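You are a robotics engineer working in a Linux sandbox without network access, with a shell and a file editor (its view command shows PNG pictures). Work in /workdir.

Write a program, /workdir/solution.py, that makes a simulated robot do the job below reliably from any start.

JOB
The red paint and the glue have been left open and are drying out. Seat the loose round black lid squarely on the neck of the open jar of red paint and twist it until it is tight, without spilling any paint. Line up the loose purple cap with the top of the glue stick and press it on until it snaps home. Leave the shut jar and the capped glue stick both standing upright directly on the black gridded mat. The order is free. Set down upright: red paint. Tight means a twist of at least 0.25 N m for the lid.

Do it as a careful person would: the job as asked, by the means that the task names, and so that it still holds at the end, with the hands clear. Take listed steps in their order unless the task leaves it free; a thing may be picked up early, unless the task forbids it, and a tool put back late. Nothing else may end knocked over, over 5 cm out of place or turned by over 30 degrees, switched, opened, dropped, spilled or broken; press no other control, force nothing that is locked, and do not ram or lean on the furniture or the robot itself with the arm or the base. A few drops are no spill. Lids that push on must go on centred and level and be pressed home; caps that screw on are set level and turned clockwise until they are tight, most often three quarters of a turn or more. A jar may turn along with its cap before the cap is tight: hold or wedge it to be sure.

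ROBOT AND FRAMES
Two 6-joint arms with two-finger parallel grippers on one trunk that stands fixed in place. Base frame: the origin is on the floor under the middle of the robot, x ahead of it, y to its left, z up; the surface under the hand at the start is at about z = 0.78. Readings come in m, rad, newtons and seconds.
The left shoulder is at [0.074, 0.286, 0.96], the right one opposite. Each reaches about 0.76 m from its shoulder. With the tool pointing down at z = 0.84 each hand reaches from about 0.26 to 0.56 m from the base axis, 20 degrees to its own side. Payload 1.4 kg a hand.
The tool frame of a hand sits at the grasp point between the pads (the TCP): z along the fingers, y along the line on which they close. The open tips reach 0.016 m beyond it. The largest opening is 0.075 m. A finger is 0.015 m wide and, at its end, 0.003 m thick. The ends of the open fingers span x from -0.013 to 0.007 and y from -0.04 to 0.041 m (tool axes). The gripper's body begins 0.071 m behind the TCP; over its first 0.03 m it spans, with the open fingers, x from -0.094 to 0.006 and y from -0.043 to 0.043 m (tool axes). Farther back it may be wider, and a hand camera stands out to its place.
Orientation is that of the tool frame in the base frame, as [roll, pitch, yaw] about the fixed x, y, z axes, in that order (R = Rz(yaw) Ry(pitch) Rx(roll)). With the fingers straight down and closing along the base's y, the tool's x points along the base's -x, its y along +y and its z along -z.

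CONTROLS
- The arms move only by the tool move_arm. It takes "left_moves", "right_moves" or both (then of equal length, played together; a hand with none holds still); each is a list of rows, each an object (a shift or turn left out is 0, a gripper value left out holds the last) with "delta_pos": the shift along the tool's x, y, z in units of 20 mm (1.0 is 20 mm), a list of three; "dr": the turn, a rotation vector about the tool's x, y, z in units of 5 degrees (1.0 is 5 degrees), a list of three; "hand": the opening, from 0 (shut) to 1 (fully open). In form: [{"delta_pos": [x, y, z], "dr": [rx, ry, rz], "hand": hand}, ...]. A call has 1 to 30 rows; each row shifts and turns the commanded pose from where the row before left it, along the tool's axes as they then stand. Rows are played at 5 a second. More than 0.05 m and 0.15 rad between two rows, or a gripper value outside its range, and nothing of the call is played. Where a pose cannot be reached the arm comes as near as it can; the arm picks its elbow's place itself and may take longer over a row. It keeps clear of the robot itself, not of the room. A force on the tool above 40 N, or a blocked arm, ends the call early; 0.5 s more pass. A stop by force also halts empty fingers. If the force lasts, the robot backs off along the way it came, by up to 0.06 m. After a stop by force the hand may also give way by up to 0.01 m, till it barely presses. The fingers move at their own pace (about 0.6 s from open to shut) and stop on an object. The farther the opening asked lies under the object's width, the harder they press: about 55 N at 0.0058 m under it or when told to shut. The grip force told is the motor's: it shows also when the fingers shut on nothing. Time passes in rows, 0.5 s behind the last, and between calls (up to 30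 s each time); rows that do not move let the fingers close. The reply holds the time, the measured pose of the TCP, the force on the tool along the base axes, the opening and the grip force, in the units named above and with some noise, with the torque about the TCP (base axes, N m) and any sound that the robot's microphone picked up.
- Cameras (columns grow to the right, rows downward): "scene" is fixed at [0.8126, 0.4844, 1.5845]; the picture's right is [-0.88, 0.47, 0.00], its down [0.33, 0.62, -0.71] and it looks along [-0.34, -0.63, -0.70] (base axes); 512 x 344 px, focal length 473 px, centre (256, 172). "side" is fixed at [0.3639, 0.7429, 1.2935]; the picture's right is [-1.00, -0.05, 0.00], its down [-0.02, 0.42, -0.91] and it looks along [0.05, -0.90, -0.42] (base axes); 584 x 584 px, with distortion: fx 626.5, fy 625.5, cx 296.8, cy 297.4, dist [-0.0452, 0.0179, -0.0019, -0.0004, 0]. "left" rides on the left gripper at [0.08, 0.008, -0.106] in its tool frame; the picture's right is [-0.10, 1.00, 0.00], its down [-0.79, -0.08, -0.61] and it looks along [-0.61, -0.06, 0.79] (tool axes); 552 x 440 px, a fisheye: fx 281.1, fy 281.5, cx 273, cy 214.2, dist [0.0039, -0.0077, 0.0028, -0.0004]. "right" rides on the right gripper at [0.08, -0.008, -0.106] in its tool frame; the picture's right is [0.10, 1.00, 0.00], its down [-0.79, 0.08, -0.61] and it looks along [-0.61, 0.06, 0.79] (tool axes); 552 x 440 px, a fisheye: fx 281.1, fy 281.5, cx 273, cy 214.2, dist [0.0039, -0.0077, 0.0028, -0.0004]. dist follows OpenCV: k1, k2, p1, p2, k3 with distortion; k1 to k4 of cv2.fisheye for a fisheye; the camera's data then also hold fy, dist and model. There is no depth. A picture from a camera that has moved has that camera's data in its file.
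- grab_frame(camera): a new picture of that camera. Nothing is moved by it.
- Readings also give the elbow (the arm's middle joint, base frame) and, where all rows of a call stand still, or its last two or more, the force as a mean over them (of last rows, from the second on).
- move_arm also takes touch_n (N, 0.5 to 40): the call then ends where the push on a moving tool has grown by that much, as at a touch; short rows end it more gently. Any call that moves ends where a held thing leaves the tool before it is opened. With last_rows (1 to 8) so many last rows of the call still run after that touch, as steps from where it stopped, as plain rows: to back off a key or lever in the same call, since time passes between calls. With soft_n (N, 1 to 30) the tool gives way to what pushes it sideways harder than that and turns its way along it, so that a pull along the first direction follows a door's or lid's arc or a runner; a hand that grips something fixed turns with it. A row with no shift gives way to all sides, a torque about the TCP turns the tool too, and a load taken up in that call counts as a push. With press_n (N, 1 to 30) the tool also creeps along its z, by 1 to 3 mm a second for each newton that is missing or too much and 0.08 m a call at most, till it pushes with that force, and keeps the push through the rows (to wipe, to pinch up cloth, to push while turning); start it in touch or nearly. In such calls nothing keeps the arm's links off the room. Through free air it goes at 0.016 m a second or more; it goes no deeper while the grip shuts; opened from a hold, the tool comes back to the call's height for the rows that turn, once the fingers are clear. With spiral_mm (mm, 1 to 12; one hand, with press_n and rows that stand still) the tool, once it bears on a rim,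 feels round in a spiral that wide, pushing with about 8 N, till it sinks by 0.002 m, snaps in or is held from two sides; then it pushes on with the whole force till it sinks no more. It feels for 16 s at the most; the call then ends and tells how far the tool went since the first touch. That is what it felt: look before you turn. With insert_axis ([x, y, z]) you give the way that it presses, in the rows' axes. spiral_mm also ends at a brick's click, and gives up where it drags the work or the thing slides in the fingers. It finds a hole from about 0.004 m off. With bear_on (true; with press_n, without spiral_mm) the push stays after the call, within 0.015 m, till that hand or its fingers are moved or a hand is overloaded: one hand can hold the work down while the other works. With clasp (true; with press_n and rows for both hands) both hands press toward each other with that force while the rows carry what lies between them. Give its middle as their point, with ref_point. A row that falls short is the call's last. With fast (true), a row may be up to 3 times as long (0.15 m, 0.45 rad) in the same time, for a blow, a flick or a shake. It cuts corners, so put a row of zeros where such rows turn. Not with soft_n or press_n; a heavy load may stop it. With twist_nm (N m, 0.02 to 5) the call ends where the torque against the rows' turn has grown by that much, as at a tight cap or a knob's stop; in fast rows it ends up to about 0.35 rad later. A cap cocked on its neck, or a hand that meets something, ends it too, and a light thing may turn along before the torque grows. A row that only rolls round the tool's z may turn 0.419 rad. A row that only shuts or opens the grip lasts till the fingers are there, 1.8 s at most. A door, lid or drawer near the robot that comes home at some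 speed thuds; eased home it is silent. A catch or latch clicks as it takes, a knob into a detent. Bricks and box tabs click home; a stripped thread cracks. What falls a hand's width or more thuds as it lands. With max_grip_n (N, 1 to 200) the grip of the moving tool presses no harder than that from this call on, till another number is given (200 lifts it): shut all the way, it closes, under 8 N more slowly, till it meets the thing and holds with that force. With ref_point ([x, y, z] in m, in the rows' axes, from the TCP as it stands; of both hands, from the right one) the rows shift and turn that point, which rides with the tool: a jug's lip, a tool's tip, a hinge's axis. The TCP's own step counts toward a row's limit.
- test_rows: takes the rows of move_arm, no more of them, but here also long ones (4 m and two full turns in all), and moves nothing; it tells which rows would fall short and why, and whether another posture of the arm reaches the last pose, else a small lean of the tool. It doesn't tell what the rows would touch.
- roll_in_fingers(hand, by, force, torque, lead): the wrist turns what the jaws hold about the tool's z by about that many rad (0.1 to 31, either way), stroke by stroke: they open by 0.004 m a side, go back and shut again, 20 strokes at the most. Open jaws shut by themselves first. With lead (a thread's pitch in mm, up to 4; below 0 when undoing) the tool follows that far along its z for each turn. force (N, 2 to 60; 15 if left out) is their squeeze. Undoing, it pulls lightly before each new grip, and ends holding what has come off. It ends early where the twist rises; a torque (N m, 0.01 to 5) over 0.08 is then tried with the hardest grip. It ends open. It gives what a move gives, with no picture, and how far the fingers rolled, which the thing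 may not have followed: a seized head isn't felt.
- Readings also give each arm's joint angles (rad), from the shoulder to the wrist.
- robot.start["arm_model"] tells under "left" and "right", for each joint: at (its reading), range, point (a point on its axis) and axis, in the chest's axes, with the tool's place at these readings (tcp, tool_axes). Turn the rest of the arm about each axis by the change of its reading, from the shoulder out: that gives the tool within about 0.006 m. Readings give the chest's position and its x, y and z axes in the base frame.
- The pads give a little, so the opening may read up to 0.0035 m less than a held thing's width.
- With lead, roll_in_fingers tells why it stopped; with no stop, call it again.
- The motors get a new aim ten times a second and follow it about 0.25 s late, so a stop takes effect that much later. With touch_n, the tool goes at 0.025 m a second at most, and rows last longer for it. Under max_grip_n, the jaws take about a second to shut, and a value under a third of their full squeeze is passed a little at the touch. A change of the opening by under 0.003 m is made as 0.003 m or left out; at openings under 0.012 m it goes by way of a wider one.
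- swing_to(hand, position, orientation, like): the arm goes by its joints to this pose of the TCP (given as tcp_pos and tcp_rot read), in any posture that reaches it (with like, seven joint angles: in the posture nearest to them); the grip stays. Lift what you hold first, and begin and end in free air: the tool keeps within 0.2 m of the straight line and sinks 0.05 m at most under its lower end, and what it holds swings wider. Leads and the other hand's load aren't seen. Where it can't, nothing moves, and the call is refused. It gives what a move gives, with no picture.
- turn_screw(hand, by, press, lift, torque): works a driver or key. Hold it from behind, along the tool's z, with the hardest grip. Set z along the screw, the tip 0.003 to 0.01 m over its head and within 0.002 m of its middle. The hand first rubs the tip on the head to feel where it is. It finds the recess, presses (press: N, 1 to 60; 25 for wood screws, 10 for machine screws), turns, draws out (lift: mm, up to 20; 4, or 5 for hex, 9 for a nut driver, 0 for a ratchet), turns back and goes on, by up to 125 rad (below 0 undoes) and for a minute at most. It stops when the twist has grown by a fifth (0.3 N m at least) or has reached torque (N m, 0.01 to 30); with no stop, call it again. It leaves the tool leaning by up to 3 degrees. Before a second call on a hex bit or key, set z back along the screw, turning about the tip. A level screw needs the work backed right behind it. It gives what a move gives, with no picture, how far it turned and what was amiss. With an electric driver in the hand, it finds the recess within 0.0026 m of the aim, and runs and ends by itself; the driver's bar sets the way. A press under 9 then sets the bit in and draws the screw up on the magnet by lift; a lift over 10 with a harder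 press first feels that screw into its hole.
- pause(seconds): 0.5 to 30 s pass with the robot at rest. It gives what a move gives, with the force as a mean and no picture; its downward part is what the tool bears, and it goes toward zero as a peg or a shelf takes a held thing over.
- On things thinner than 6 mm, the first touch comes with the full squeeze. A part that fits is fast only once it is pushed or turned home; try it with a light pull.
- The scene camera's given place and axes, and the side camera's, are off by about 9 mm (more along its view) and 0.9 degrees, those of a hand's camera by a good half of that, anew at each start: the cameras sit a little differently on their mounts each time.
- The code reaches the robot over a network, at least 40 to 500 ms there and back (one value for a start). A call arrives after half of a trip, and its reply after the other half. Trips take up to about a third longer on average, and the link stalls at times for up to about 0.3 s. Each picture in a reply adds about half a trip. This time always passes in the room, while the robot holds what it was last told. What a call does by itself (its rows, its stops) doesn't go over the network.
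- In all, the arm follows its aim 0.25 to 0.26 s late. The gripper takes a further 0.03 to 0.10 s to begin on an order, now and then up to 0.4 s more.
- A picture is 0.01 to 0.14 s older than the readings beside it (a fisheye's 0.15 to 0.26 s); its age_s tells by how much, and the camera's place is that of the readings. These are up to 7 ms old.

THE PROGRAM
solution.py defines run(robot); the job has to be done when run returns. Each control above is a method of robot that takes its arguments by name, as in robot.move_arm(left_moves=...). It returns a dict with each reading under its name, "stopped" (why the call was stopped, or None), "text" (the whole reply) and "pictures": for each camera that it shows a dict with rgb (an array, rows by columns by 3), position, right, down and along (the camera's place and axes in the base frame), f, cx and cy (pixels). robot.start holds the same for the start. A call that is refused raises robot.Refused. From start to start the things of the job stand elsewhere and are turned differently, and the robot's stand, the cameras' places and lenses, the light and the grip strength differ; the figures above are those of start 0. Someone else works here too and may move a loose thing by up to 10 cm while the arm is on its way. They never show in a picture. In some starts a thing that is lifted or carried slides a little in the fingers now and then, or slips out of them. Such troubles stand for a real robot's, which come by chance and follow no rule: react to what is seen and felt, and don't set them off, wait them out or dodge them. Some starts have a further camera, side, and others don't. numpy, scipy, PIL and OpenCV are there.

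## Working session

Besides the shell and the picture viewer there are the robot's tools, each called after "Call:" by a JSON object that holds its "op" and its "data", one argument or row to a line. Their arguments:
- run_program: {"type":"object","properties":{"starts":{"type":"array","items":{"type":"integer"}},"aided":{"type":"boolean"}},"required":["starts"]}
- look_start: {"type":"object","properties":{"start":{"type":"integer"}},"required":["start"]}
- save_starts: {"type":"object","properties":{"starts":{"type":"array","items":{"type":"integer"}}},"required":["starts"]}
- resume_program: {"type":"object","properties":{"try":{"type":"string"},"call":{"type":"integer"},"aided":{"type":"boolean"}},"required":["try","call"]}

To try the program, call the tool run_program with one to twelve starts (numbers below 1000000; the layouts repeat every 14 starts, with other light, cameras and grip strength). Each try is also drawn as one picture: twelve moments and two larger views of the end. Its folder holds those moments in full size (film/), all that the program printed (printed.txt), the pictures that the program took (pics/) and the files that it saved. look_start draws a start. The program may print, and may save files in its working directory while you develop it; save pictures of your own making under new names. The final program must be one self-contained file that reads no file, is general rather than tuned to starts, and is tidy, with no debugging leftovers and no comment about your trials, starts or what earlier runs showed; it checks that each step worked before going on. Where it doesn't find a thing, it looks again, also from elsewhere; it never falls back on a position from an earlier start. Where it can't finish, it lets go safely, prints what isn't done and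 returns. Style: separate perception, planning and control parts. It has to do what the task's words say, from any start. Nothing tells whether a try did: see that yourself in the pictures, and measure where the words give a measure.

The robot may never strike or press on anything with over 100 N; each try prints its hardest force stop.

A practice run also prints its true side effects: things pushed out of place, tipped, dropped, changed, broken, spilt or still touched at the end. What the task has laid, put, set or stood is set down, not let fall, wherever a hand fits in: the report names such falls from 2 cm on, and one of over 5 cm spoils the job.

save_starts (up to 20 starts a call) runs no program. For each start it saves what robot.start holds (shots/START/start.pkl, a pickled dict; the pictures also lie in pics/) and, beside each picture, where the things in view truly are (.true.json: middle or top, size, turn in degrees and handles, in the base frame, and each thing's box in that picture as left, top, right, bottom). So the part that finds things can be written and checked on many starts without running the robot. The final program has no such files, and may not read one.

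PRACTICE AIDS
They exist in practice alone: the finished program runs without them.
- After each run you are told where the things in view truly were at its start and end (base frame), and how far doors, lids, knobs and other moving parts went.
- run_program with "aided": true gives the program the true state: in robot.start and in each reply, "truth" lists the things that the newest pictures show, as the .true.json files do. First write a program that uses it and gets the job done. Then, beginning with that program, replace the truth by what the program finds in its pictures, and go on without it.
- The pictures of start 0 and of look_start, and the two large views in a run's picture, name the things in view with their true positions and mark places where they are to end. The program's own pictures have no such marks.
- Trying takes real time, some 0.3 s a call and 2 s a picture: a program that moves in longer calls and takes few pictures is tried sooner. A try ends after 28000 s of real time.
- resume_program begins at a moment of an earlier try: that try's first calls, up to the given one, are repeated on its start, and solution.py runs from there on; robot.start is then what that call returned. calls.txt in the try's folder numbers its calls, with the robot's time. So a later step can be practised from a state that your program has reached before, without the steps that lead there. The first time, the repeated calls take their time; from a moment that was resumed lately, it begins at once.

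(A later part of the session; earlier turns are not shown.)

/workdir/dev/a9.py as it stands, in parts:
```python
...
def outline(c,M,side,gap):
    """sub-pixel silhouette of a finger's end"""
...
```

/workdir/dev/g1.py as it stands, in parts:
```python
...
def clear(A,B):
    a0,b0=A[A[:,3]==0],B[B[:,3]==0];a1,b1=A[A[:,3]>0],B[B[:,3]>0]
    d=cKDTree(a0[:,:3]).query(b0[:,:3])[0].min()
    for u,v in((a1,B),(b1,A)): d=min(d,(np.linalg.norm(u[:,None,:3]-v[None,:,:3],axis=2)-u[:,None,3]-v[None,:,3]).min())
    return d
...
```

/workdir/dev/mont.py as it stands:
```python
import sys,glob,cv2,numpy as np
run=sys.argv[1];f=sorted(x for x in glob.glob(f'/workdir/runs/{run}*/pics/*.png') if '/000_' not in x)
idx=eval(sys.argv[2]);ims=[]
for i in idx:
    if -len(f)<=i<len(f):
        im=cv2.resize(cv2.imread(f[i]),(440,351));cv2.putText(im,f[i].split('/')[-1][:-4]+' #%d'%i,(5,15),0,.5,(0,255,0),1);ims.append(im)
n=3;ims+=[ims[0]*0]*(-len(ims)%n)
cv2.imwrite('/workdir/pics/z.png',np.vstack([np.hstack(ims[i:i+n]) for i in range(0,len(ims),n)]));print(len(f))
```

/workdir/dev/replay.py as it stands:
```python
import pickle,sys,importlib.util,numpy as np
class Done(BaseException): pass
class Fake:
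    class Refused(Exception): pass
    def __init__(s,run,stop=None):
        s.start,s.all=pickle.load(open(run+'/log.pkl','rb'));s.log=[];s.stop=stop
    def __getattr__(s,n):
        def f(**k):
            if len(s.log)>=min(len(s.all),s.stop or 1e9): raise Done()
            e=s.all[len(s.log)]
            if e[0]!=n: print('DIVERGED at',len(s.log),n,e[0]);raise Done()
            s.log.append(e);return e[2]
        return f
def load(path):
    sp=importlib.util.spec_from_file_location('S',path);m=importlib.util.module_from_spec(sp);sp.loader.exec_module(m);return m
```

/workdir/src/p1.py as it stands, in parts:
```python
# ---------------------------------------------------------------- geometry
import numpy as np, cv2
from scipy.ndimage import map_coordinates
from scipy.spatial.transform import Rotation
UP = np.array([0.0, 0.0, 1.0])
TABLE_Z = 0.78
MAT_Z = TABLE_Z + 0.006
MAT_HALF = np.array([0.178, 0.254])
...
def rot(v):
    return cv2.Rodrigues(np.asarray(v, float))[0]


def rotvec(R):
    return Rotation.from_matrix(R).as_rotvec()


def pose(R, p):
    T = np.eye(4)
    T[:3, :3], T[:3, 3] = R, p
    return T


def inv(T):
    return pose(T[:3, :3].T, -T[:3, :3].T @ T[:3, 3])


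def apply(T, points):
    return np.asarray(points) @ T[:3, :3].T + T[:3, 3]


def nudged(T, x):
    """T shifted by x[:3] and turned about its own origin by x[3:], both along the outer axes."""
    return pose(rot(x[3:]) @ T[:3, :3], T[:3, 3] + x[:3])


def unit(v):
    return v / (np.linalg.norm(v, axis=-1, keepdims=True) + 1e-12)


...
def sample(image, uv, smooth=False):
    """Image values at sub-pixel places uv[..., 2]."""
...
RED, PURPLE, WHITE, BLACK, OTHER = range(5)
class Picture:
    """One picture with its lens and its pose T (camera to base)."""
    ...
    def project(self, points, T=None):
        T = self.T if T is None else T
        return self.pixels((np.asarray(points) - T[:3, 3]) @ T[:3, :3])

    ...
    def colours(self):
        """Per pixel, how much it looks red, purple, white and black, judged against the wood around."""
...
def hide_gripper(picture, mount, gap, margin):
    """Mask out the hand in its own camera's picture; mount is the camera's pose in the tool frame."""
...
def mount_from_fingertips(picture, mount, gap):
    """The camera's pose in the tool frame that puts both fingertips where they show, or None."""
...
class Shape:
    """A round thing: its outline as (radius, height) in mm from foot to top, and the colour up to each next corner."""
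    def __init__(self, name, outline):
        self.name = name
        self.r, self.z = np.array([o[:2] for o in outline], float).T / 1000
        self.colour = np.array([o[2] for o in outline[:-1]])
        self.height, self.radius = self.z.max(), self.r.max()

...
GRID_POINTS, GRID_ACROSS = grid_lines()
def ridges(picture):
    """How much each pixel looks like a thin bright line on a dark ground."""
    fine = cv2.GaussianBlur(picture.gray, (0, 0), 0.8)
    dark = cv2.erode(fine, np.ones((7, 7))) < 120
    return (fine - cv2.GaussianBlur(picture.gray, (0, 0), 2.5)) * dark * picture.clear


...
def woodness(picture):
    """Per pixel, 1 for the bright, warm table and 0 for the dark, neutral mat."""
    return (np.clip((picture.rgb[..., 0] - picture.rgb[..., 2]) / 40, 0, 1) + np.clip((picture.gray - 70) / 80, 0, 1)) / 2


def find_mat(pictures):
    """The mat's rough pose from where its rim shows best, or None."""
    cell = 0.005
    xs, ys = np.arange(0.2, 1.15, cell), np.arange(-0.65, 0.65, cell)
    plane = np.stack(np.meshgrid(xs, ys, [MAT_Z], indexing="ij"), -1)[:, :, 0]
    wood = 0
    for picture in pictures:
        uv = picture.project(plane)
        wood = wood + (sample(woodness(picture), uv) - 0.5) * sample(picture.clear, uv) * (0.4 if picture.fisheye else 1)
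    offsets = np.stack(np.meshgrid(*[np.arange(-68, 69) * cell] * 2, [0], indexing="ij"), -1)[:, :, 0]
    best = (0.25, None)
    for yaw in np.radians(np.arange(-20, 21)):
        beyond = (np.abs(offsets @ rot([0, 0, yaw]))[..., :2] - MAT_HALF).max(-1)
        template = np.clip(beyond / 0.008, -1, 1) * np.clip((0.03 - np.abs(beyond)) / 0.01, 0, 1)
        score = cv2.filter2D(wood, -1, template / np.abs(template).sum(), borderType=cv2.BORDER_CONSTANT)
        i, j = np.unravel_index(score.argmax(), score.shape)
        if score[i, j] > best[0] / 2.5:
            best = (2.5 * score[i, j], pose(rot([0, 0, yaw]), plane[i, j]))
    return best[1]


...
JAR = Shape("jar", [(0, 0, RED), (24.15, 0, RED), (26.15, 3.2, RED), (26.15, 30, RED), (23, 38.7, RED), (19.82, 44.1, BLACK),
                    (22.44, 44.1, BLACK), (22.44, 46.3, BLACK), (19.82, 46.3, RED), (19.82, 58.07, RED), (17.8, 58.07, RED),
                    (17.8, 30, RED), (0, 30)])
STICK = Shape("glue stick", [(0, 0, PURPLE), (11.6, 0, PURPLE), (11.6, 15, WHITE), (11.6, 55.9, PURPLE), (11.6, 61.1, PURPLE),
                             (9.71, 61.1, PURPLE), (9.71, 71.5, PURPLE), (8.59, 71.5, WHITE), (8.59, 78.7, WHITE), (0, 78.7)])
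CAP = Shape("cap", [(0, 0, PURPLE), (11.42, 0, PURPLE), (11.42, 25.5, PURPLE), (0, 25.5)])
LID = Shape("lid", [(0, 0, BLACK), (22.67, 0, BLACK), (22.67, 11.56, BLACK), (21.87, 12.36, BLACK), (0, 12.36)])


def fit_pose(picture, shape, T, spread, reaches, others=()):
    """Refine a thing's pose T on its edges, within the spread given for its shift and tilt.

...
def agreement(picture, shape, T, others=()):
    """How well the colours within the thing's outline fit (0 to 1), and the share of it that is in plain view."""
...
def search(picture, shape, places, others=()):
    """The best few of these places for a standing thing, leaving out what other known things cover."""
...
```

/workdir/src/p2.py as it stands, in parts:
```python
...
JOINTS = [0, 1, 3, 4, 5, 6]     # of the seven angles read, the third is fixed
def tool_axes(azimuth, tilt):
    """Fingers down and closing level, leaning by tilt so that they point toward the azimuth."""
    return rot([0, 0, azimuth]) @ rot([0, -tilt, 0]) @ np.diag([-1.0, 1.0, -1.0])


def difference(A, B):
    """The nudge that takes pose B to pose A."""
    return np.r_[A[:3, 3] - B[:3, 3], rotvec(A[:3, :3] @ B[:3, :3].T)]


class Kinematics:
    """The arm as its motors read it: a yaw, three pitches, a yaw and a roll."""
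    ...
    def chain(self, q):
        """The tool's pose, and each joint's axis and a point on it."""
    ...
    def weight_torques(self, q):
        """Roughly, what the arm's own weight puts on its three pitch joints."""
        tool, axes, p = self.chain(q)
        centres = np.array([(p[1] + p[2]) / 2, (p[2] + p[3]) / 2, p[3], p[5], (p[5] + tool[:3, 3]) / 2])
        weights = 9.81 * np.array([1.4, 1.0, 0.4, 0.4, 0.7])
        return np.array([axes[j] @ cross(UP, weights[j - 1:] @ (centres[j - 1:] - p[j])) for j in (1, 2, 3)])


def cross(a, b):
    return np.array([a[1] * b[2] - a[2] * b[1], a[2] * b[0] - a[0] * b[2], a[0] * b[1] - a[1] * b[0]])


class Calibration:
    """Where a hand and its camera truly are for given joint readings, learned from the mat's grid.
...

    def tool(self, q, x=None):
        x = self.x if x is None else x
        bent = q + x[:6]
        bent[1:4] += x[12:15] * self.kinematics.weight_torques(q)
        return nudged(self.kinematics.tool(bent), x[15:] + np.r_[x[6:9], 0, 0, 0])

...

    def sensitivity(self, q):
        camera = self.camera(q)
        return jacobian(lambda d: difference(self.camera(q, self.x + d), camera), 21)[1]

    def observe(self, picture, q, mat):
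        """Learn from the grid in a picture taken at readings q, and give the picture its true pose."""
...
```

Call:
{"op": "run_program", "data": {
  "starts": [1],
  "aided": true
}}

```text
start 1: the program ran to its end; ended at 177 s after 111 calls; force stops 0; side effects: paint red is still touched; paint red/cap is still touched; picture: runs/016_start1/film.png
truly, at the start (base frame, m): brick red paint jar middle [0.403, -0.006, 0.809], turned 116.0 degrees; glass craft mat top [0.645, -0.05, 0.786], turned -90.0 degrees; glue stick middle [0.426, -0.149, 0.82], turned -133.0 degrees; glue stick cap middle [0.38, -0.2, 0.793], turned -90.0 degrees; lid middle [0.38, 0.15, 0.786], turned -90.0 degrees; brown crayon twist knob middle [0.497, -0.194, 0.794], turned to 1260.0 degrees (shut 0.0, open 1260.0); brown crayon middle [0.529, -0.154, 0.794], turned -129.0 degrees; brown crayon stick middle [0.563, -0.112, 0.794], slid to 0.028 (shut 0.0, open 0.028); wet paste panel middle [0.52, -0.375, 0.782], turned -96.0 degrees; brown crayon cap middle [0.63, -0.24, 0.806], turned -90.0 degrees; glazed brick panel middle [0.525, 0.28, 0.782], turned -85.0 degrees; glass craft mat middle [0.645, -0.05, 0.783], turned -90.0 degrees; ruined brick wall panel middle [0.663, -0.095, 0.79], turned -104.0 degrees
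truly, at the end (base frame, m): brick red paint jar middle [0.404, 0.0, 0.81], turned 104.0 degrees; glass craft mat top [0.645, -0.05, 0.786], turned -90.0 degrees; glue stick middle [0.426, -0.149, 0.82], turned -133.0 degrees; lid middle [0.404, 0.002, 0.836], turned 11.0 degrees; brown crayon stick middle [0.563, -0.112, 0.794], slid to 0.028 (shut 0.0, open 0.028); brown crayon middle [0.529, -0.154, 0.794], turned -129.0 degrees; glue stick cap middle [0.38, -0.2, 0.793], turned -90.0 degrees; brown crayon twist knob middle [0.497, -0.194, 0.794], turned to 1260.0 degrees (shut 0.0, open 1260.0); glass craft mat middle [0.645, -0.05, 0.783], turned -90.0 degrees; ruined brick wall panel middle [0.663, -0.095, 0.79], turned -104.0 degrees; glazed brick panel middle [0.525, 0.28, 0.782], turned -85.0 degrees; brown crayon cap middle [0.63, -0.24, 0.806], turned -90.0 degrees; backing board middle [0.62, 0.295, 0.781], turned -94.0 degrees; practice brick panel middle [0.778, -0.03, 0.788], turned -93.0 degrees; weathered brick panel middle [0.765, 0.11, 0.788], turned -86.0 degrees; wet paste panel middle [0.52, -0.375, 0.782], turned -96.0 degrees
truly, parts that move: brown crayon twist knob turns from 0 (shut) to 1260 (open) degrees: 1260 at the start, 1260 to 1260 on the way, 1260 at the end; brown crayon stick slides from 0 (shut) to 28 (open) mm: 28 at the start, 28 to 28 on the way, 28 at the end; black crayon twist knob turns from 0 (shut) to 1260 (open) degrees: 630 at the start, 630 to 630 on the way, 630 at the end; white crayon twist knob turns from 0 (shut) to 1260 (open) degrees: 630 at the start, 630 to 630 on the way, 630 at the end; heat tool switch slides from 0 (shut) to 14 (open) mm: -0 at the start, -0 to -0 on the way, -0 at the end
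[ 0.2  0.  -1.9  0.3  0.1  0. ] F [-2.1 -2.8  1.3] M [-0.06  0.04  0.02] gap 0.0599 g 0
86 F [-1.81 -2.01  1.09] M [ 0.05 -0.11 -0.03] gap 0.0443 g 59 [] | [0.402, -0.007, 0.836] 55.0 1 | [0.402, -0.007, 0.809] 113.0 0
4 B F [ 1.96 -0.93  1.9 ] M [-0.24  0.11  0.1 ] gap 0.0443 g 58 A F [-1.37  1.43  0.83] M [ 0.05  0.   -0.07] gap 0.0524 g 58 [] | [0.403, -0.006, 0.835] 52.0 1 | [0.403, -0.006, 0.809] 114.0 0
8 B F [ 1.79 -1.27  1.65] M [-0.1   0.1   0.14] gap 0.0443 g 58 A F [-1.58  1.5   0.55] M [-0.06 -0.04 -0.02] gap 0.0524 g 57 [] | [0.404, -0.005, 0.835] 48.0 0 | [0.403, -0.005, 0.809] 114.0 0
12 B F [ 2.29 -0.77  0.92] M [0.01 0.2  0.21] gap 0.0443 g 58 A F [-1.51  2.06  0.65] M [-0.14 -0.09 -0.11] gap 0.0524 g 58 [] | [0.404, -0.004, 0.835] 45.0 0 | [0.404, -0.004, 0.809] 113.0 0
16 B F [ 1.69 -2.22  0.79] M [0.01 0.2  0.28] gap 0.0443 g 58 A F [-1.01  2.41  1.15] M [-0.09 -0.08 -0.14] gap 0.0524 g 58 [] | [0.404, -0.003, 0.835] 41.0 0 | [0.404, -0.004, 0.809] 113.0 0
20 B F [ 1.78 -2.33  2.19] M [-0.01  0.24  0.32] gap 0.0443 g 58 A F [-0.39  2.67  0.9 ] M [-0.13 -0.07 -0.19] gap 0.0524 g 58 [] | [0.405, -0.002, 0.835] 37.0 1 | [0.405, -0.002, 0.809] 113.0 0
24 B F [ 0.83 -2.97  2.63] M [-0.02  0.31  0.38] gap 0.0443 g 58 A F [-0.37  3.01  1.32] M [-0.09 -0.11 -0.21] gap 0.0524 g 58 [] | [0.406, -0.001, 0.835] 33.0 1 | [0.406, -0.002, 0.809] 113.0 1
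28 B F [-0.74 -4.13  3.68] M [0.01 0.32 0.45] gap 0.0443 g 58 A F [1.46 2.97 0.89] M [-0.15 -0.12 -0.23] gap 0.0524 g 58 [] | [0.406, -0.001, 0.835] 29.0 1 | [0.406, -0.001, 0.809] 113.0 1
32 B F [-1.86 -5.18  3.22] M [0.11 0.24 0.48] gap 0.0443 g 58 A F [0.64 3.29 0.73] M [-0.21 -0.06 -0.37] gap 0.0524 g 58 [] | [0.406, 0.0, 0.835] 25.0 2 | [0.406, -0.001, 0.809] 112.0 1
36 B F [-2.24 -5.61  2.83] M [0.18 0.15 0.56] gap 0.0443 g 58 A F [0.58 3.01 0.76] M [-0.28 -0.01 -0.36] gap 0.0524 g 59 [] | [0.405, 0.0, 0.836] 22.0 2 | [0.406, -0.001, 0.81] 112.0 2
40 B F [-3.14 -7.35  5.01] M [0.13 0.29 0.73] gap 0.0443 g 58 A F [1.11 3.51 1.33] M [-0.25 -0.07 -0.55] gap 0.0524 g 58 [] | [0.405, 0.0, 0.836] 18.0 3 | [0.405, -0.001, 0.81] 111.0 3
44 B F [-4.65 -8.32  6.14] M [-0.09  0.28  0.87] gap 0.0443 g 58 A F [1.58 3.89 1.61] M [-0.1  -0.08 -0.73] gap 0.0521 g 57 [] | [0.404, 0.001, 0.836] 16.0 4 | [0.405, 0.0, 0.81] 109.0 4
48 B F [-4.82 -7.45  5.52] M [-0.03  0.21  0.67] gap 0.0443 g 58 A F [1.23 3.21 1.29] M [-0.11 -0.03 -0.57] gap 0.0513 g 52 [] | [0.404, 0.002, 0.836] 11.0 4 | [0.404, 0.0, 0.81] 104.0 4
```

```bash
cd /workdir; head -50 runs/016_start1/printed.txt | cut -c1-260; python3 dev/mont.py 016 "range(14,26)"
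```

```text
cal (np.float64(46.1), 722, 0.8, True, array([ 3.2, -5.5, -2.9,  2. ,  3.9, -2.6]))
cal (np.float64(3.6), 590, 0.74, True, array([ 0.2, -1.8, -1.5, -0. ,  0.1, -0.3]))
cal (np.float64(3.7), 363, 0.67, True, array([ 4. ,  1.1,  2.5, -0.1, -0. ,  0.1]))
cal (np.float64(47.2), 769, 0.78, True, array([-1.2, -2.9, -6. , -2.2,  0.2,  3.2]))
cal (np.float64(3.6), 722, 0.74, True, array([-0.3,  1.4, -0.6,  0.1,  0.1, -0.2]))
cal (np.float64(2.9), 425, 0.72, True, array([-1.6, -3. , -1.5,  0.2, -0.2, -0.1]))
tilt 6.000000000000001
  see lid (np.float64(4.0), 134, 0.95, True, array([ 0.8,  1.4,  2.5,  0.2, -0.4, -0. ])) -> [ 1.5 -0.9 -0.8 -0.   0.  -0. ] 101 0.9
[ 1.4 -2.3 -2.5 -0.1 -0.2  0. ] [ 0.4  0.2 -0.1  0.1  0.1 -0.2]
  see lid (np.float64(2.7), 46, 1.0, True, array([ 1.1,  2.4,  0.7,  0.2, -0.1,  0.1])) -> [-0.3  0.4  0.3  0.  -0.  -0. ] 144 0.91
F [-0.01  0.58  1.1 ] M [ 0.04  0.06 -0.01] gap 0.0751 g 0
  see lid (np.float64(2.5), 183, 0.7, True, array([-0.4,  1. , -0.2,  0.1, -0. ,  0. ])) -> [-0.2  1.3 -0.7  0.2  0.2 -0. ] 70 0.58
  see jar (np.float64(2.4), 410, 0.72, True, array([-1.3,  2.4,  1.1,  0.1,  0.2, -0. ])) -> [-0.1  0.3 -0.2 -0.  -0.  -0. ] 130 0.63
  see lid (np.float64(2.4), 410, 0.72, True, array([-1.3,  2.4,  1.1,  0.1,  0.2, -0. ])) -> [-0.4 -0.   0.7 -0.1 -0.2  0. ] 53 0.44
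[ 0.6 -1.5 -0.6 -0.1 -0.  -0.1] [ 0.1  0.1  0.4  0.   0.  -0.2] F [-6.12  5.48 -0.94] M [ 0.04  0.01 -0.02] gap 0.0443 g 58
  see jar (np.float64(2.2), 380, 0.71, True, array([-1.2,  1.3,  0.2,  0. , -0.1, -0. ])) -> [-0.1 -0.  -0.  -0.  -0.  -0. ] 131 0.6
  see lid (np.float64(2.2), 380, 0.71, True, array([-1.2,  1.3,  0.2,  0. , -0.1, -0. ])) -> [-0.4  0.   0.7  0.  -0.1 -0. ] 55 0.45
[ 1.1 -0.4  0.3 -0.1  0.  -0. ] [ 0.4  0.2 -1.1  0.  -0.1 -0.1] F [-4.9   4.72 -0.66] M [ 0.01 -0.03 -0.03] gap 0.0443 g 58
F [ 2.6 -2.3 29.6] M [-0.03  0.31  0.06] gap 0.0443 g 59
  see jar (np.float64(2.3), 430, 0.6, True, array([-1.3, -0.2,  1. ,  0.3, -0.4, -0.1])) -> [ 0.   0.7  0.1 -0.  -0.  -0. ] 85 0.38
F [ 1.6 -2.2 29.6] M [0.17 0.25 0.1 ] gap 0.0443 g 58
  see jar (np.float64(2.1), 439, 0.6, True, array([-0.8,  0.3,  0.8,  0.2, -0.3,  0. ])) -> [-0.2 -0.4  0.2 -0.  -0.   0. ] 74 0.33
F [ 0.5  1.4 28.7] M [-0.1   0.13  0.13] gap 0.0443 g 58
  see jar (np.float64(2.1), 417, 0.58, True, array([-0.4,  0.3,  0.6,  0.1, -0.1,  0.1])) -> [-0.  -0.  -0.1 -0.  -0.   0. ] 90 0.41
64 | [0.403, -0.007, 0.835] 55.0 0 | [0.403, -0.007, 0.809] 114.0 0
[0.43 0.97 1.33 0.93 0.93 1.39] [0.36 0.86 1.12 1.3  0.93 1.3 ]
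[]
  see jar (np.float64(2.3), 617, 0.73, True, array([-3.8,  0.8,  0.9, -0.5, -0.9,  0. ])) -> [ 0.1 -1.4  3.5 -1.5  0.4  0. ] 69 0.45
  see jar (np.float64(2.2), 425, 0.68, True, array([-0.6,  2. ,  0.5, -0.1, -0.4,  0.2])) -> [-0.1 -0.3 -0.5 -0.1  0.6 -0. ] 70 0.38
F [-1.28  1.21  1.92] M [ 0.05  0.   -0.02] gap 0.0751 g 0 []
  see jar (np.float64(2.2), 280, 0.74, True, array([ 0.1,  1.3, -0.2, -0. , -0.2,  0.2])) -> [0. 0. 0. 0. 0. 0.] 0 0.0
F [-3.7  0.9  1.3] M [ 0.06 -0.08 -0.06] gap 0.0751 g 0 []
[-0.2  0.9 -0.3  0.1  0.   0.1] F [-1.49  0.69  0.55] M [ 0.02  0.01 -0.02] gap 0.0751 g 0
78 F [-2.21  0.96  0.38] M [-0.07 -0.08 -0.01] gap 0.0524 g 57 [] | [0.403, -0.007, 0.835] 55.0 0 | [0.403, -0.007, 0.809] 114.0 0
[ 0.56  0.37  2.34 -0.6   1.03 -0.4 ] [ 0.45 -0.02  2.35 -0.17  0.94 -0.48]
[]
  see jar (np.float64(5.0), 360, 0.54, True, array([ 3.4,  0.9,  0.6, -0.4,  0.2,  0.2])) -> [-1.3 -3.5 -3.3  0.2 -0.1 -0. ] 41 0.34
  see jar (np.float64(3.5), 170, 0.43, True, array([ 2.2,  0.9,  1.4, -0.2, -0.2,  0.1])) -> [ 2.6  8.4 -2.3  0.5  0.2 -0. ] 114 0.46
F [-0.26 -1.15  2.76] M [-0.05  0.03  0.07] gap 0.0599 g 0 []
  see jar (np.float64(2.8), 103, 0.45, True, array([ 1.1,  0.1,  0.9, -0.3,  0. ,  0.1])) -> [ 0.7 -1.3  0.6 -0.6 -0.4  0. ] 127 0.41
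F [-2.1 -2.8  1.3] M [-0.06  0.04  0.02] gap 0.0599 g 0 []
[ 0.2  0.  -1.9  0.3  0.1  0. ] F [-2.1 -2.8  1.3] M [-0.06  0.04  0.02] gap 0.0599 g 0
86 F [-1.81 -2.01  1.09] M [ 0.05 -0.11 -0.03] gap 0.0443 g 59 [] | [0.402, -0.007, 0.836] 55.0 1 | [0.402, -0.007, 0.809] 113.0 0
4 B F [ 1.96 -0.93  1.9 ] M [-0.24  0.11  0.1 ] gap 0.0443 g 58 A F [-1.37  1.43  0.83] M [ 0.05  0.   -0.07] gap 0.0524 g 58 [] | [0.403, -0.006, 0.835] 52.0 1 | [0.403, -0.006, 0.809] 114.0 0
8 B F [ 1.79 -1.27  1.65] M [-0.1   0.1   0.14] gap 0.0443 g 58 A F [-1.58  1.5   0.55] M [-0.06 -0.04 -0.02] gap 0.0524 g 57 [] | [0.404, -0.005, 0.835] 48.0 0 | [0.403, -0.005, 0.809] 114.0 0
12 B F [ 2.29 -0.77  0.92] M [0.01 0.2  0.21] gap 0.0443 g 58 A F [-1.51  2.06  0.65] M [-0.14 -0.09 -0.11] gap 0.0524 g 58 [] | [0.404, -0.004, 0.835] 45.0 0 | [0.404, -0.004, 0.809] 113.0 0
16 B F [ 1.69 -2.22  0.79] M [0.01 0.2  0.28] gap 0.0443 g 58 A F [-1.01  2.41  1.15] M [-0.09 -0.08 -0.14] gap 0.0524 g 58 [] | [0.404, -0.003, 0.835] 41.0 0 | [0.404, -0.004, 0.809] 113.0 0
20 B F [ 1.78 -2.33  2.19] M [-0.01  0.24  0.32] gap 0.0443 g 58 A F [-0.39  2.67  0.9 ] M [-0.13 -0.07 -0.19] gap 0.0524 g 58 [] | [0.405, -0.002, 0.835] 37.0 1 | [0.405, -0.002, 0.809] 113.0 0
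24 B F [ 0.83 -2.97  2.63] M [-0.02  0.31  0.38] gap 0.0443 g 58 A F [-0.37  3.01  1.32] M [-0.09 -0.11 -0.21] gap 0.0524 g 58 [] | [0.406, -0.001, 0.835] 33.0 1 | [0.406, -0.002, 0.809] 113.0 1
28 B F [-0.74 -4.13  3.68] M [0.01 0.32 0.45] gap 0.0443 g 58 A F [1.46 2.97 0.89] M [-0.15 -0.12 -0.23] gap 0.0524 g 58 [] | [0.406, -0.001, 0.835] 29.0 1 | [0.406, -0.001, 0.809] 113.0 1
35
```

View /workdir/pics/z.png

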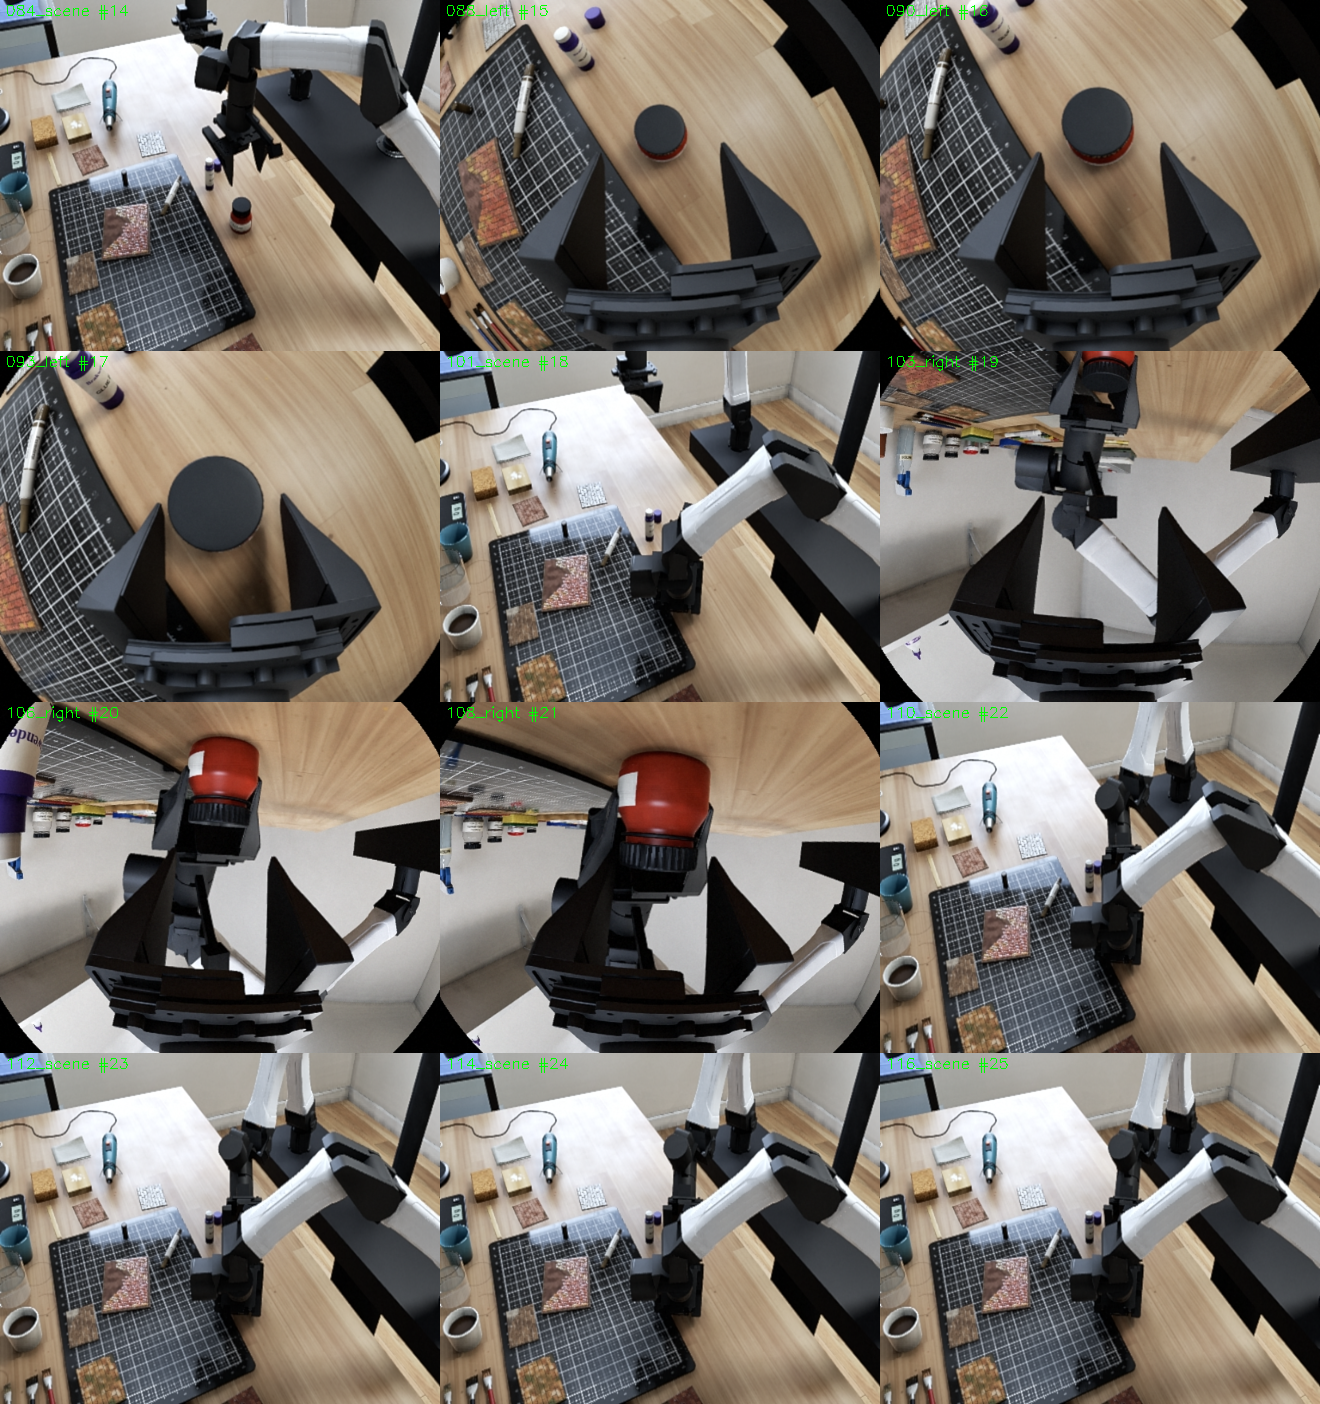

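```bash
cd /workdir; cp -r src src_exp; python3 - <<'E'
import re
p=open('src/p1.py').read()
p=p.replace('''LID = Shape("lid", [(0, 0, BLACK), (22.67, 0, BLACK), (22.67, 11.56, BLACK), (21.87, 12.36, BLACK), (0, 12.36)])
''','''LID = Shape("lid", [(0, 0, BLACK), (22.67, 0, BLACK), (22.67, 11.56, BLACK), (21.87, 12.36, BLACK), (0, 12.36)])
SHUT_JAR = Shape("shut jar", JAR.outline[:8] + [(19.82, 46.3, RED), (19.82, 49, BLACK), (22.67, 49, BLACK),
                                                (22.67, 60.56, BLACK), (21.87, 61.36, BLACK), (0, 61.36)])
CAPPED_STICK = Shape("capped stick", STICK.outline[:4] + [(11.42, 87.5, PURPLE), (0, 87.5)])
''').replace("        self.name = name\n","        self.name, self.outline = name, outline\n")
open('src/p1.py','w').write(p)
p=open('src/p2.py').read()
a=p.index("    def tool(self, q, x=None):");b=p.index("    def sensitivity")
p=p[:a]+'''    def bend(self, q, x):
        """How far each joint truly stands from its reading."""
        return x[:6] + np.r_[0, x[12:15] * self.kinematics.weight_torques(q), 0, 0]

    def tool(self, q, x=None):
        x = self.x if x is None else x
        return nudged(self.kinematics.tool(q + self.bend(q, x)), x[15:] + np.r_[x[6:9], 0, 0, 0])

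    def camera(self, q, x=None):
        x = self.x if x is None else x
        return self.tool(q, x) @ pose(rot(x[9:12]), 0) @ self.mount

    def joints(self, T):
        """The readings at which the tool truly has pose T, or None."""
        true = self.kinematics.joints(nudged(T, -self.x[15:] - np.r_[self.x[6:9], 0, 0, 0]))
        return None if true is None else true - self.bend(true - self.x[:6], self.x)

'''+p[b:]
open('src/p2.py','w').write(p)
E
cat > src/p1b.py <<'E'


def confirm(picture, shape, guess, others, spread=(0.01, 0.003, 0.015)):
    """The thing's pose if the picture shows it near the guess, else None."""
    T, hits, share = fit_pose(picture, shape, guess, spread, (14, 9, 5, 3, 2, 1.5), others)
    colour, in_view = agreement(picture, shape, T, others)
    return T if hits >= 14 and share > 0.25 and colour > 0.6 and colour + share > 1.1 and in_view > 0.25 else None


class Ground:
    """A map of where the table and the mat have been seen bare."""

    CELL = 0.005
    CORNER = np.array([0.1, -0.7])
    CLUTTER_HEIGHT = 0.045

    def __init__(self, mat):
        self.mat = mat
        xy = self.CORNER + np.stack(np.indices((190, 280)), -1) * self.CELL
        self.cells = np.dstack([xy, self.height(xy)])
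        self.near_mat = self.inset(xy) > -0.012
        self.grid = apply(mat, GRID_POINTS)
        self.nearest = cKDTree(self.grid).query(self.cells[self.near_mat])[1]
        self.neighbours = cKDTree(self.grid).query(self.grid, 8)[1]
        self.bare = np.zeros(xy.shape[:2], bool)
        self.free = np.zeros(xy.shape[:2], np.float32)

    def inset(self, points):
        """How far inside the mat's rim these points lie."""
        return (MAT_HALF - np.abs((points[..., :2] - self.mat[:2, 3]) @ self.mat[:2, :2])).min(-1)

    def height(self, points):
        return np.where(self.inset(points) > 0, MAT_Z, TABLE_Z)

    def learn(self, picture, things):
        """Bare table shows as wood, bare mat as unbroken grid lines; the things of the job don't count as clutter."""
        uv = picture.project(self.cells)
        wood = (woodness(picture) > 0.45) & (picture.colours.sum(-1) < 0.4)
        self.bare |= ~self.near_mat & (sample(wood * picture.clear, uv) > 0.9)
        if picture.locked:
            lines = sample(ridges(picture), picture.project(self.grid)) > 2
            self.bare[self.near_mat] |= (lines[self.neighbours].mean(1) > 0.8)[self.nearest]
        bare = self.bare.copy()
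        for shape, T in things:
            bare |= np.linalg.norm(self.cells[..., :2] - T[:2, 3], axis=-1) < shape.radius + 0.015
        clutter = cv2.morphologyEx((~bare).astype(np.uint8), cv2.MORPH_OPEN, np.ones((2, 2)))
        self.free = cv2.distanceTransform(1 - clutter, cv2.DIST_L2, 5) * self.CELL

    def room(self, points):
        """The level distance from these points to the nearest clutter."""
        return sample(self.free, ((points[..., :2] - self.CORNER) / self.CELL)[..., ::-1])


class Thing:
    """A thing of the job, with the height above its foot at which it is gripped and the pose it was last seen in."""

    def __init__(self, name, shape, grip_height):
        self.name, self.shape, self.grip_height = name, shape, grip_height
        self.pose, self.lost, self.held = None, True, False

    def point(self, height):
        return apply(self.pose, UP * height)

    @property
    def width(self):
        return 2 * np.interp(self.grip_height, self.shape.z[1:-1], self.shape.r[1:-1])


class Scene:
    """What is known of the table: the mat, the things of the job and the clutter."""

    def __init__(self, mat):
        self.mat, self.ground = mat, Ground(mat)
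        self.jar, self.stick = Thing("paint jar", JAR, 0.022), Thing("glue stick", STICK, 0.045)
        self.lid, self.cap = Thing("lid", LID, 0.011), Thing("cap", CAP, 0.017)
        self.things = [self.jar, self.stick, self.lid, self.cap]
        cells = self.ground.cells.reshape(-1, 3)
        self.places = cells[(cells[:, 0] > 0.17) & (cells[:, 0] < 0.72) & (np.abs(cells[:, 1]) < 0.5)]

    def known(self, but=()):
        return [(t.shape, t.pose) for t in self.things if t.pose is not None and t not in but]

    def standing(self, point):
        return pose(np.eye(3), [point[0], point[1], float(self.ground.height(point))])

    def locate(self, picture, thing):
        """Renew the pose of a standing thing from this picture. Returns whether the picture shows it."""
        others = [(t.shape, t.pose) for t in self.things if t is not thing and not t.lost]
        T = None
        if not thing.lost:
            T = confirm(picture, thing.shape, self.standing(thing.point(0)), others)
            if T is None and agreement(picture, thing.shape, thing.pose, others)[1] < 0.6:
                return False
        if T is None:
            for _, place in search(picture, thing.shape, self.places, others):
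                T = confirm(picture, thing.shape, self.standing(place), others) if T is None else T
        thing.pose, thing.lost = thing.pose if T is None else T, T is None
        return not thing.lost

    def update(self, picture):
        """Learn from a picture. Returns the loose things that it shows."""
        shown = [t for t in self.things if not t.held and self.locate(picture, t)]
        self.ground.learn(picture, self.known())
        return shown

    def join(self, base, top, shape, grip_height):
        """From now on the two are one thing."""
        self.things.remove(top)
        base.shape, base.grip_height = shape, grip_height
E
cat > src/p3.py <<'E'


# ---------------------------------------------------------------- planning

GRIP = np.array([0.002, 0.0, 0.007])      # the point between the pads that takes a thing, in the tool frame
WIDEST = 0.075
RAISED = np.array([0.0, 0.25, 1.3, 1.45, np.pi / 2, 0.0])
HOLD_TILT, HOLD_HEIGHT, TURN_TILT, TURN_SWEEP = np.radians(-37), 0.024, np.radians(61), np.radians(18)


def grasp_pose(point, azimuth, tilt):
    R = tool_axes(azimuth, tilt)
    return pose(R, point - R @ GRIP)


def raised(T, height):
    return pose(T[:3, :3], T[:3, 3] + UP * height)


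def stand_off(T):
    """The pose from which the hand goes in to a grasp."""
    return raised(T @ pose(np.eye(3), [0, 0, -0.035]), 0.015)


def turned(T, centre, angle):
    """T turned about the upright through centre."""
    return pose(rot(UP * angle), centre) @ pose(np.eye(3), -centre) @ T


def opening_for(thing):
    return min(WIDEST, thing.width + 0.022)


@functools.cache
def hand_balls(gap_mm):
    """Balls (x, y, z, radius) that cover the fingers, the gripper and the camera, in the tool frame."""
    rows = [(9, 2, 2, 4), (2, -6, 2, 5), (-8, -11, 1, 6), (-20, -16, -1, 8), (-33, -27, -2, 9), (-49, -52, -4, 11),
            (-66, -84, -5, 12)]
    balls = [(x, side * (gap_mm / 2 + r), z, r) for z, first, last, r in rows for side in (-1, 1)
             for x in np.linspace(first, last, 1 + int((last - first) / (1.1 * r)))]
    balls += [(x, y, -82, 13) for x in np.linspace(-83, -5, 5) for y in (-32, -11, 11, 32)]
    balls += [(-44, 0, z, 33) for z in range(-105, -200, -22)]
    balls += [(x, 0, -120, 8) for x in range(-10, 70, 13)] + [(86, 0, -116, 20)]
    return np.array(balls) / 1000


def body_balls(arm, q, gap, T=None):
    """Balls that cover the hand, the wrist and the forearm, in the base frame."""
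    tool, axes, points = arm.kinematics.chain(q)
    T = arm.calibration.tool(q) if T is None else T
    wrist = points[5] + axes[5] * ((points[4] - points[5]) @ axes[5])
    motor = wrist + 0.07 * axes[4] * np.sign(axes[4] @ (wrist - points[3]))
    links = apply(T @ inv(tool), np.vstack([motor, wrist, np.linspace(points[3], points[2], 7)]))
    hand = hand_balls(round(gap * 1000))
    return np.vstack([np.c_[apply(T, hand[:, :3]), hand[:, 3]], np.c_[links, np.full(len(links), 0.047)]])


def thing_balls(shape, T):
    """Small balls along a thing's lower rim and round its middle."""
    ring = np.array([(np.cos(a), np.sin(a), 0) for a in np.arange(10) * np.pi / 5]) * (shape.radius - 0.003)
    return np.c_[apply(T, np.vstack([ring + UP * 0.003, ring + UP * shape.height / 2])), np.full(20, 0.003)]


def between(a, b):
    """The least distance between two sets of balls."""
    return (cdist(a[:, :3], b[:, :3]) - a[:, 3:] - b[:, 3]).min()


def shortfall(value, wanted):
    return max(0.0, 1 - value / wanted) ** 2


class Planner:
    """Chooses arms, grasps, places and ways that keep the hands clear of the table and of all that is on it."""

    def __init__(self, scene, arms):
        self.scene, self.arms = scene, arms

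    def crowding(self, balls, but=()):
        """A cost for how near these balls come to anything; infinite where they would touch a known thing."""
        ground, low = self.scene.ground, balls[:, 2] - balls[:, 3]
        above = low - ground.height(balls)
        room = 1.0
        for shape, T in self.scene.known(but):
            beside = np.linalg.norm(balls[:, :2] - T[:2, 3], axis=1) - shape.radius
            over = balls[:, 2] - T[2, 3] - shape.height
            room = min(room, (np.hypot(np.maximum(beside, 0), np.maximum(over, 0)) - balls[:, 3]).min())
        if above.min() < 0 or room < 0.002:
            return np.inf
        clutter = np.hypot(ground.room(balls), np.maximum(balls[:, 2] - TABLE_Z - ground.CLUTTER_HEIGHT, 0)) - balls[:, 3]
        return (6 * shortfall(room, 0.03) + 2 * shortfall(max(clutter.min(), -0.005), 0.015)
                + 2 * shortfall(above[balls[:, 3] > 0.01].min(initial=1), 0.015))

    def cost(self, arm, poses, gap, but=()):
        """The cost of the worst of these tool poses; infinite where one is out of reach or blocked."""
        worst = 0.0
        for T in poses:
            q = arm.calibration.joints(T)
            margin = arm.kinematics.margin(q)
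            if margin < 0.08 or q[2] < 0.65:
                return np.inf
            strain = 2 * shortfall(margin, 0.3) + 3 * shortfall(q[2] - 0.65, 0.45)
            worst = max(worst, strain + self.crowding(body_balls(arm, q, gap, T), but))
        return worst

    def azimuth(self, arm, point, tilt, gap, but, sweep=0.0):
        """The cost of the best direction from which to grasp at a point and turn by sweep either way, and that direction."""
        radial = np.arctan2(*(point - arm.kinematics.points[0])[1::-1])
        best = (np.inf, radial)
        for offset in sorted(np.radians(np.arange(-75, 76, 15)), key=abs):
            if 0.5 * offset ** 2 < best[0]:
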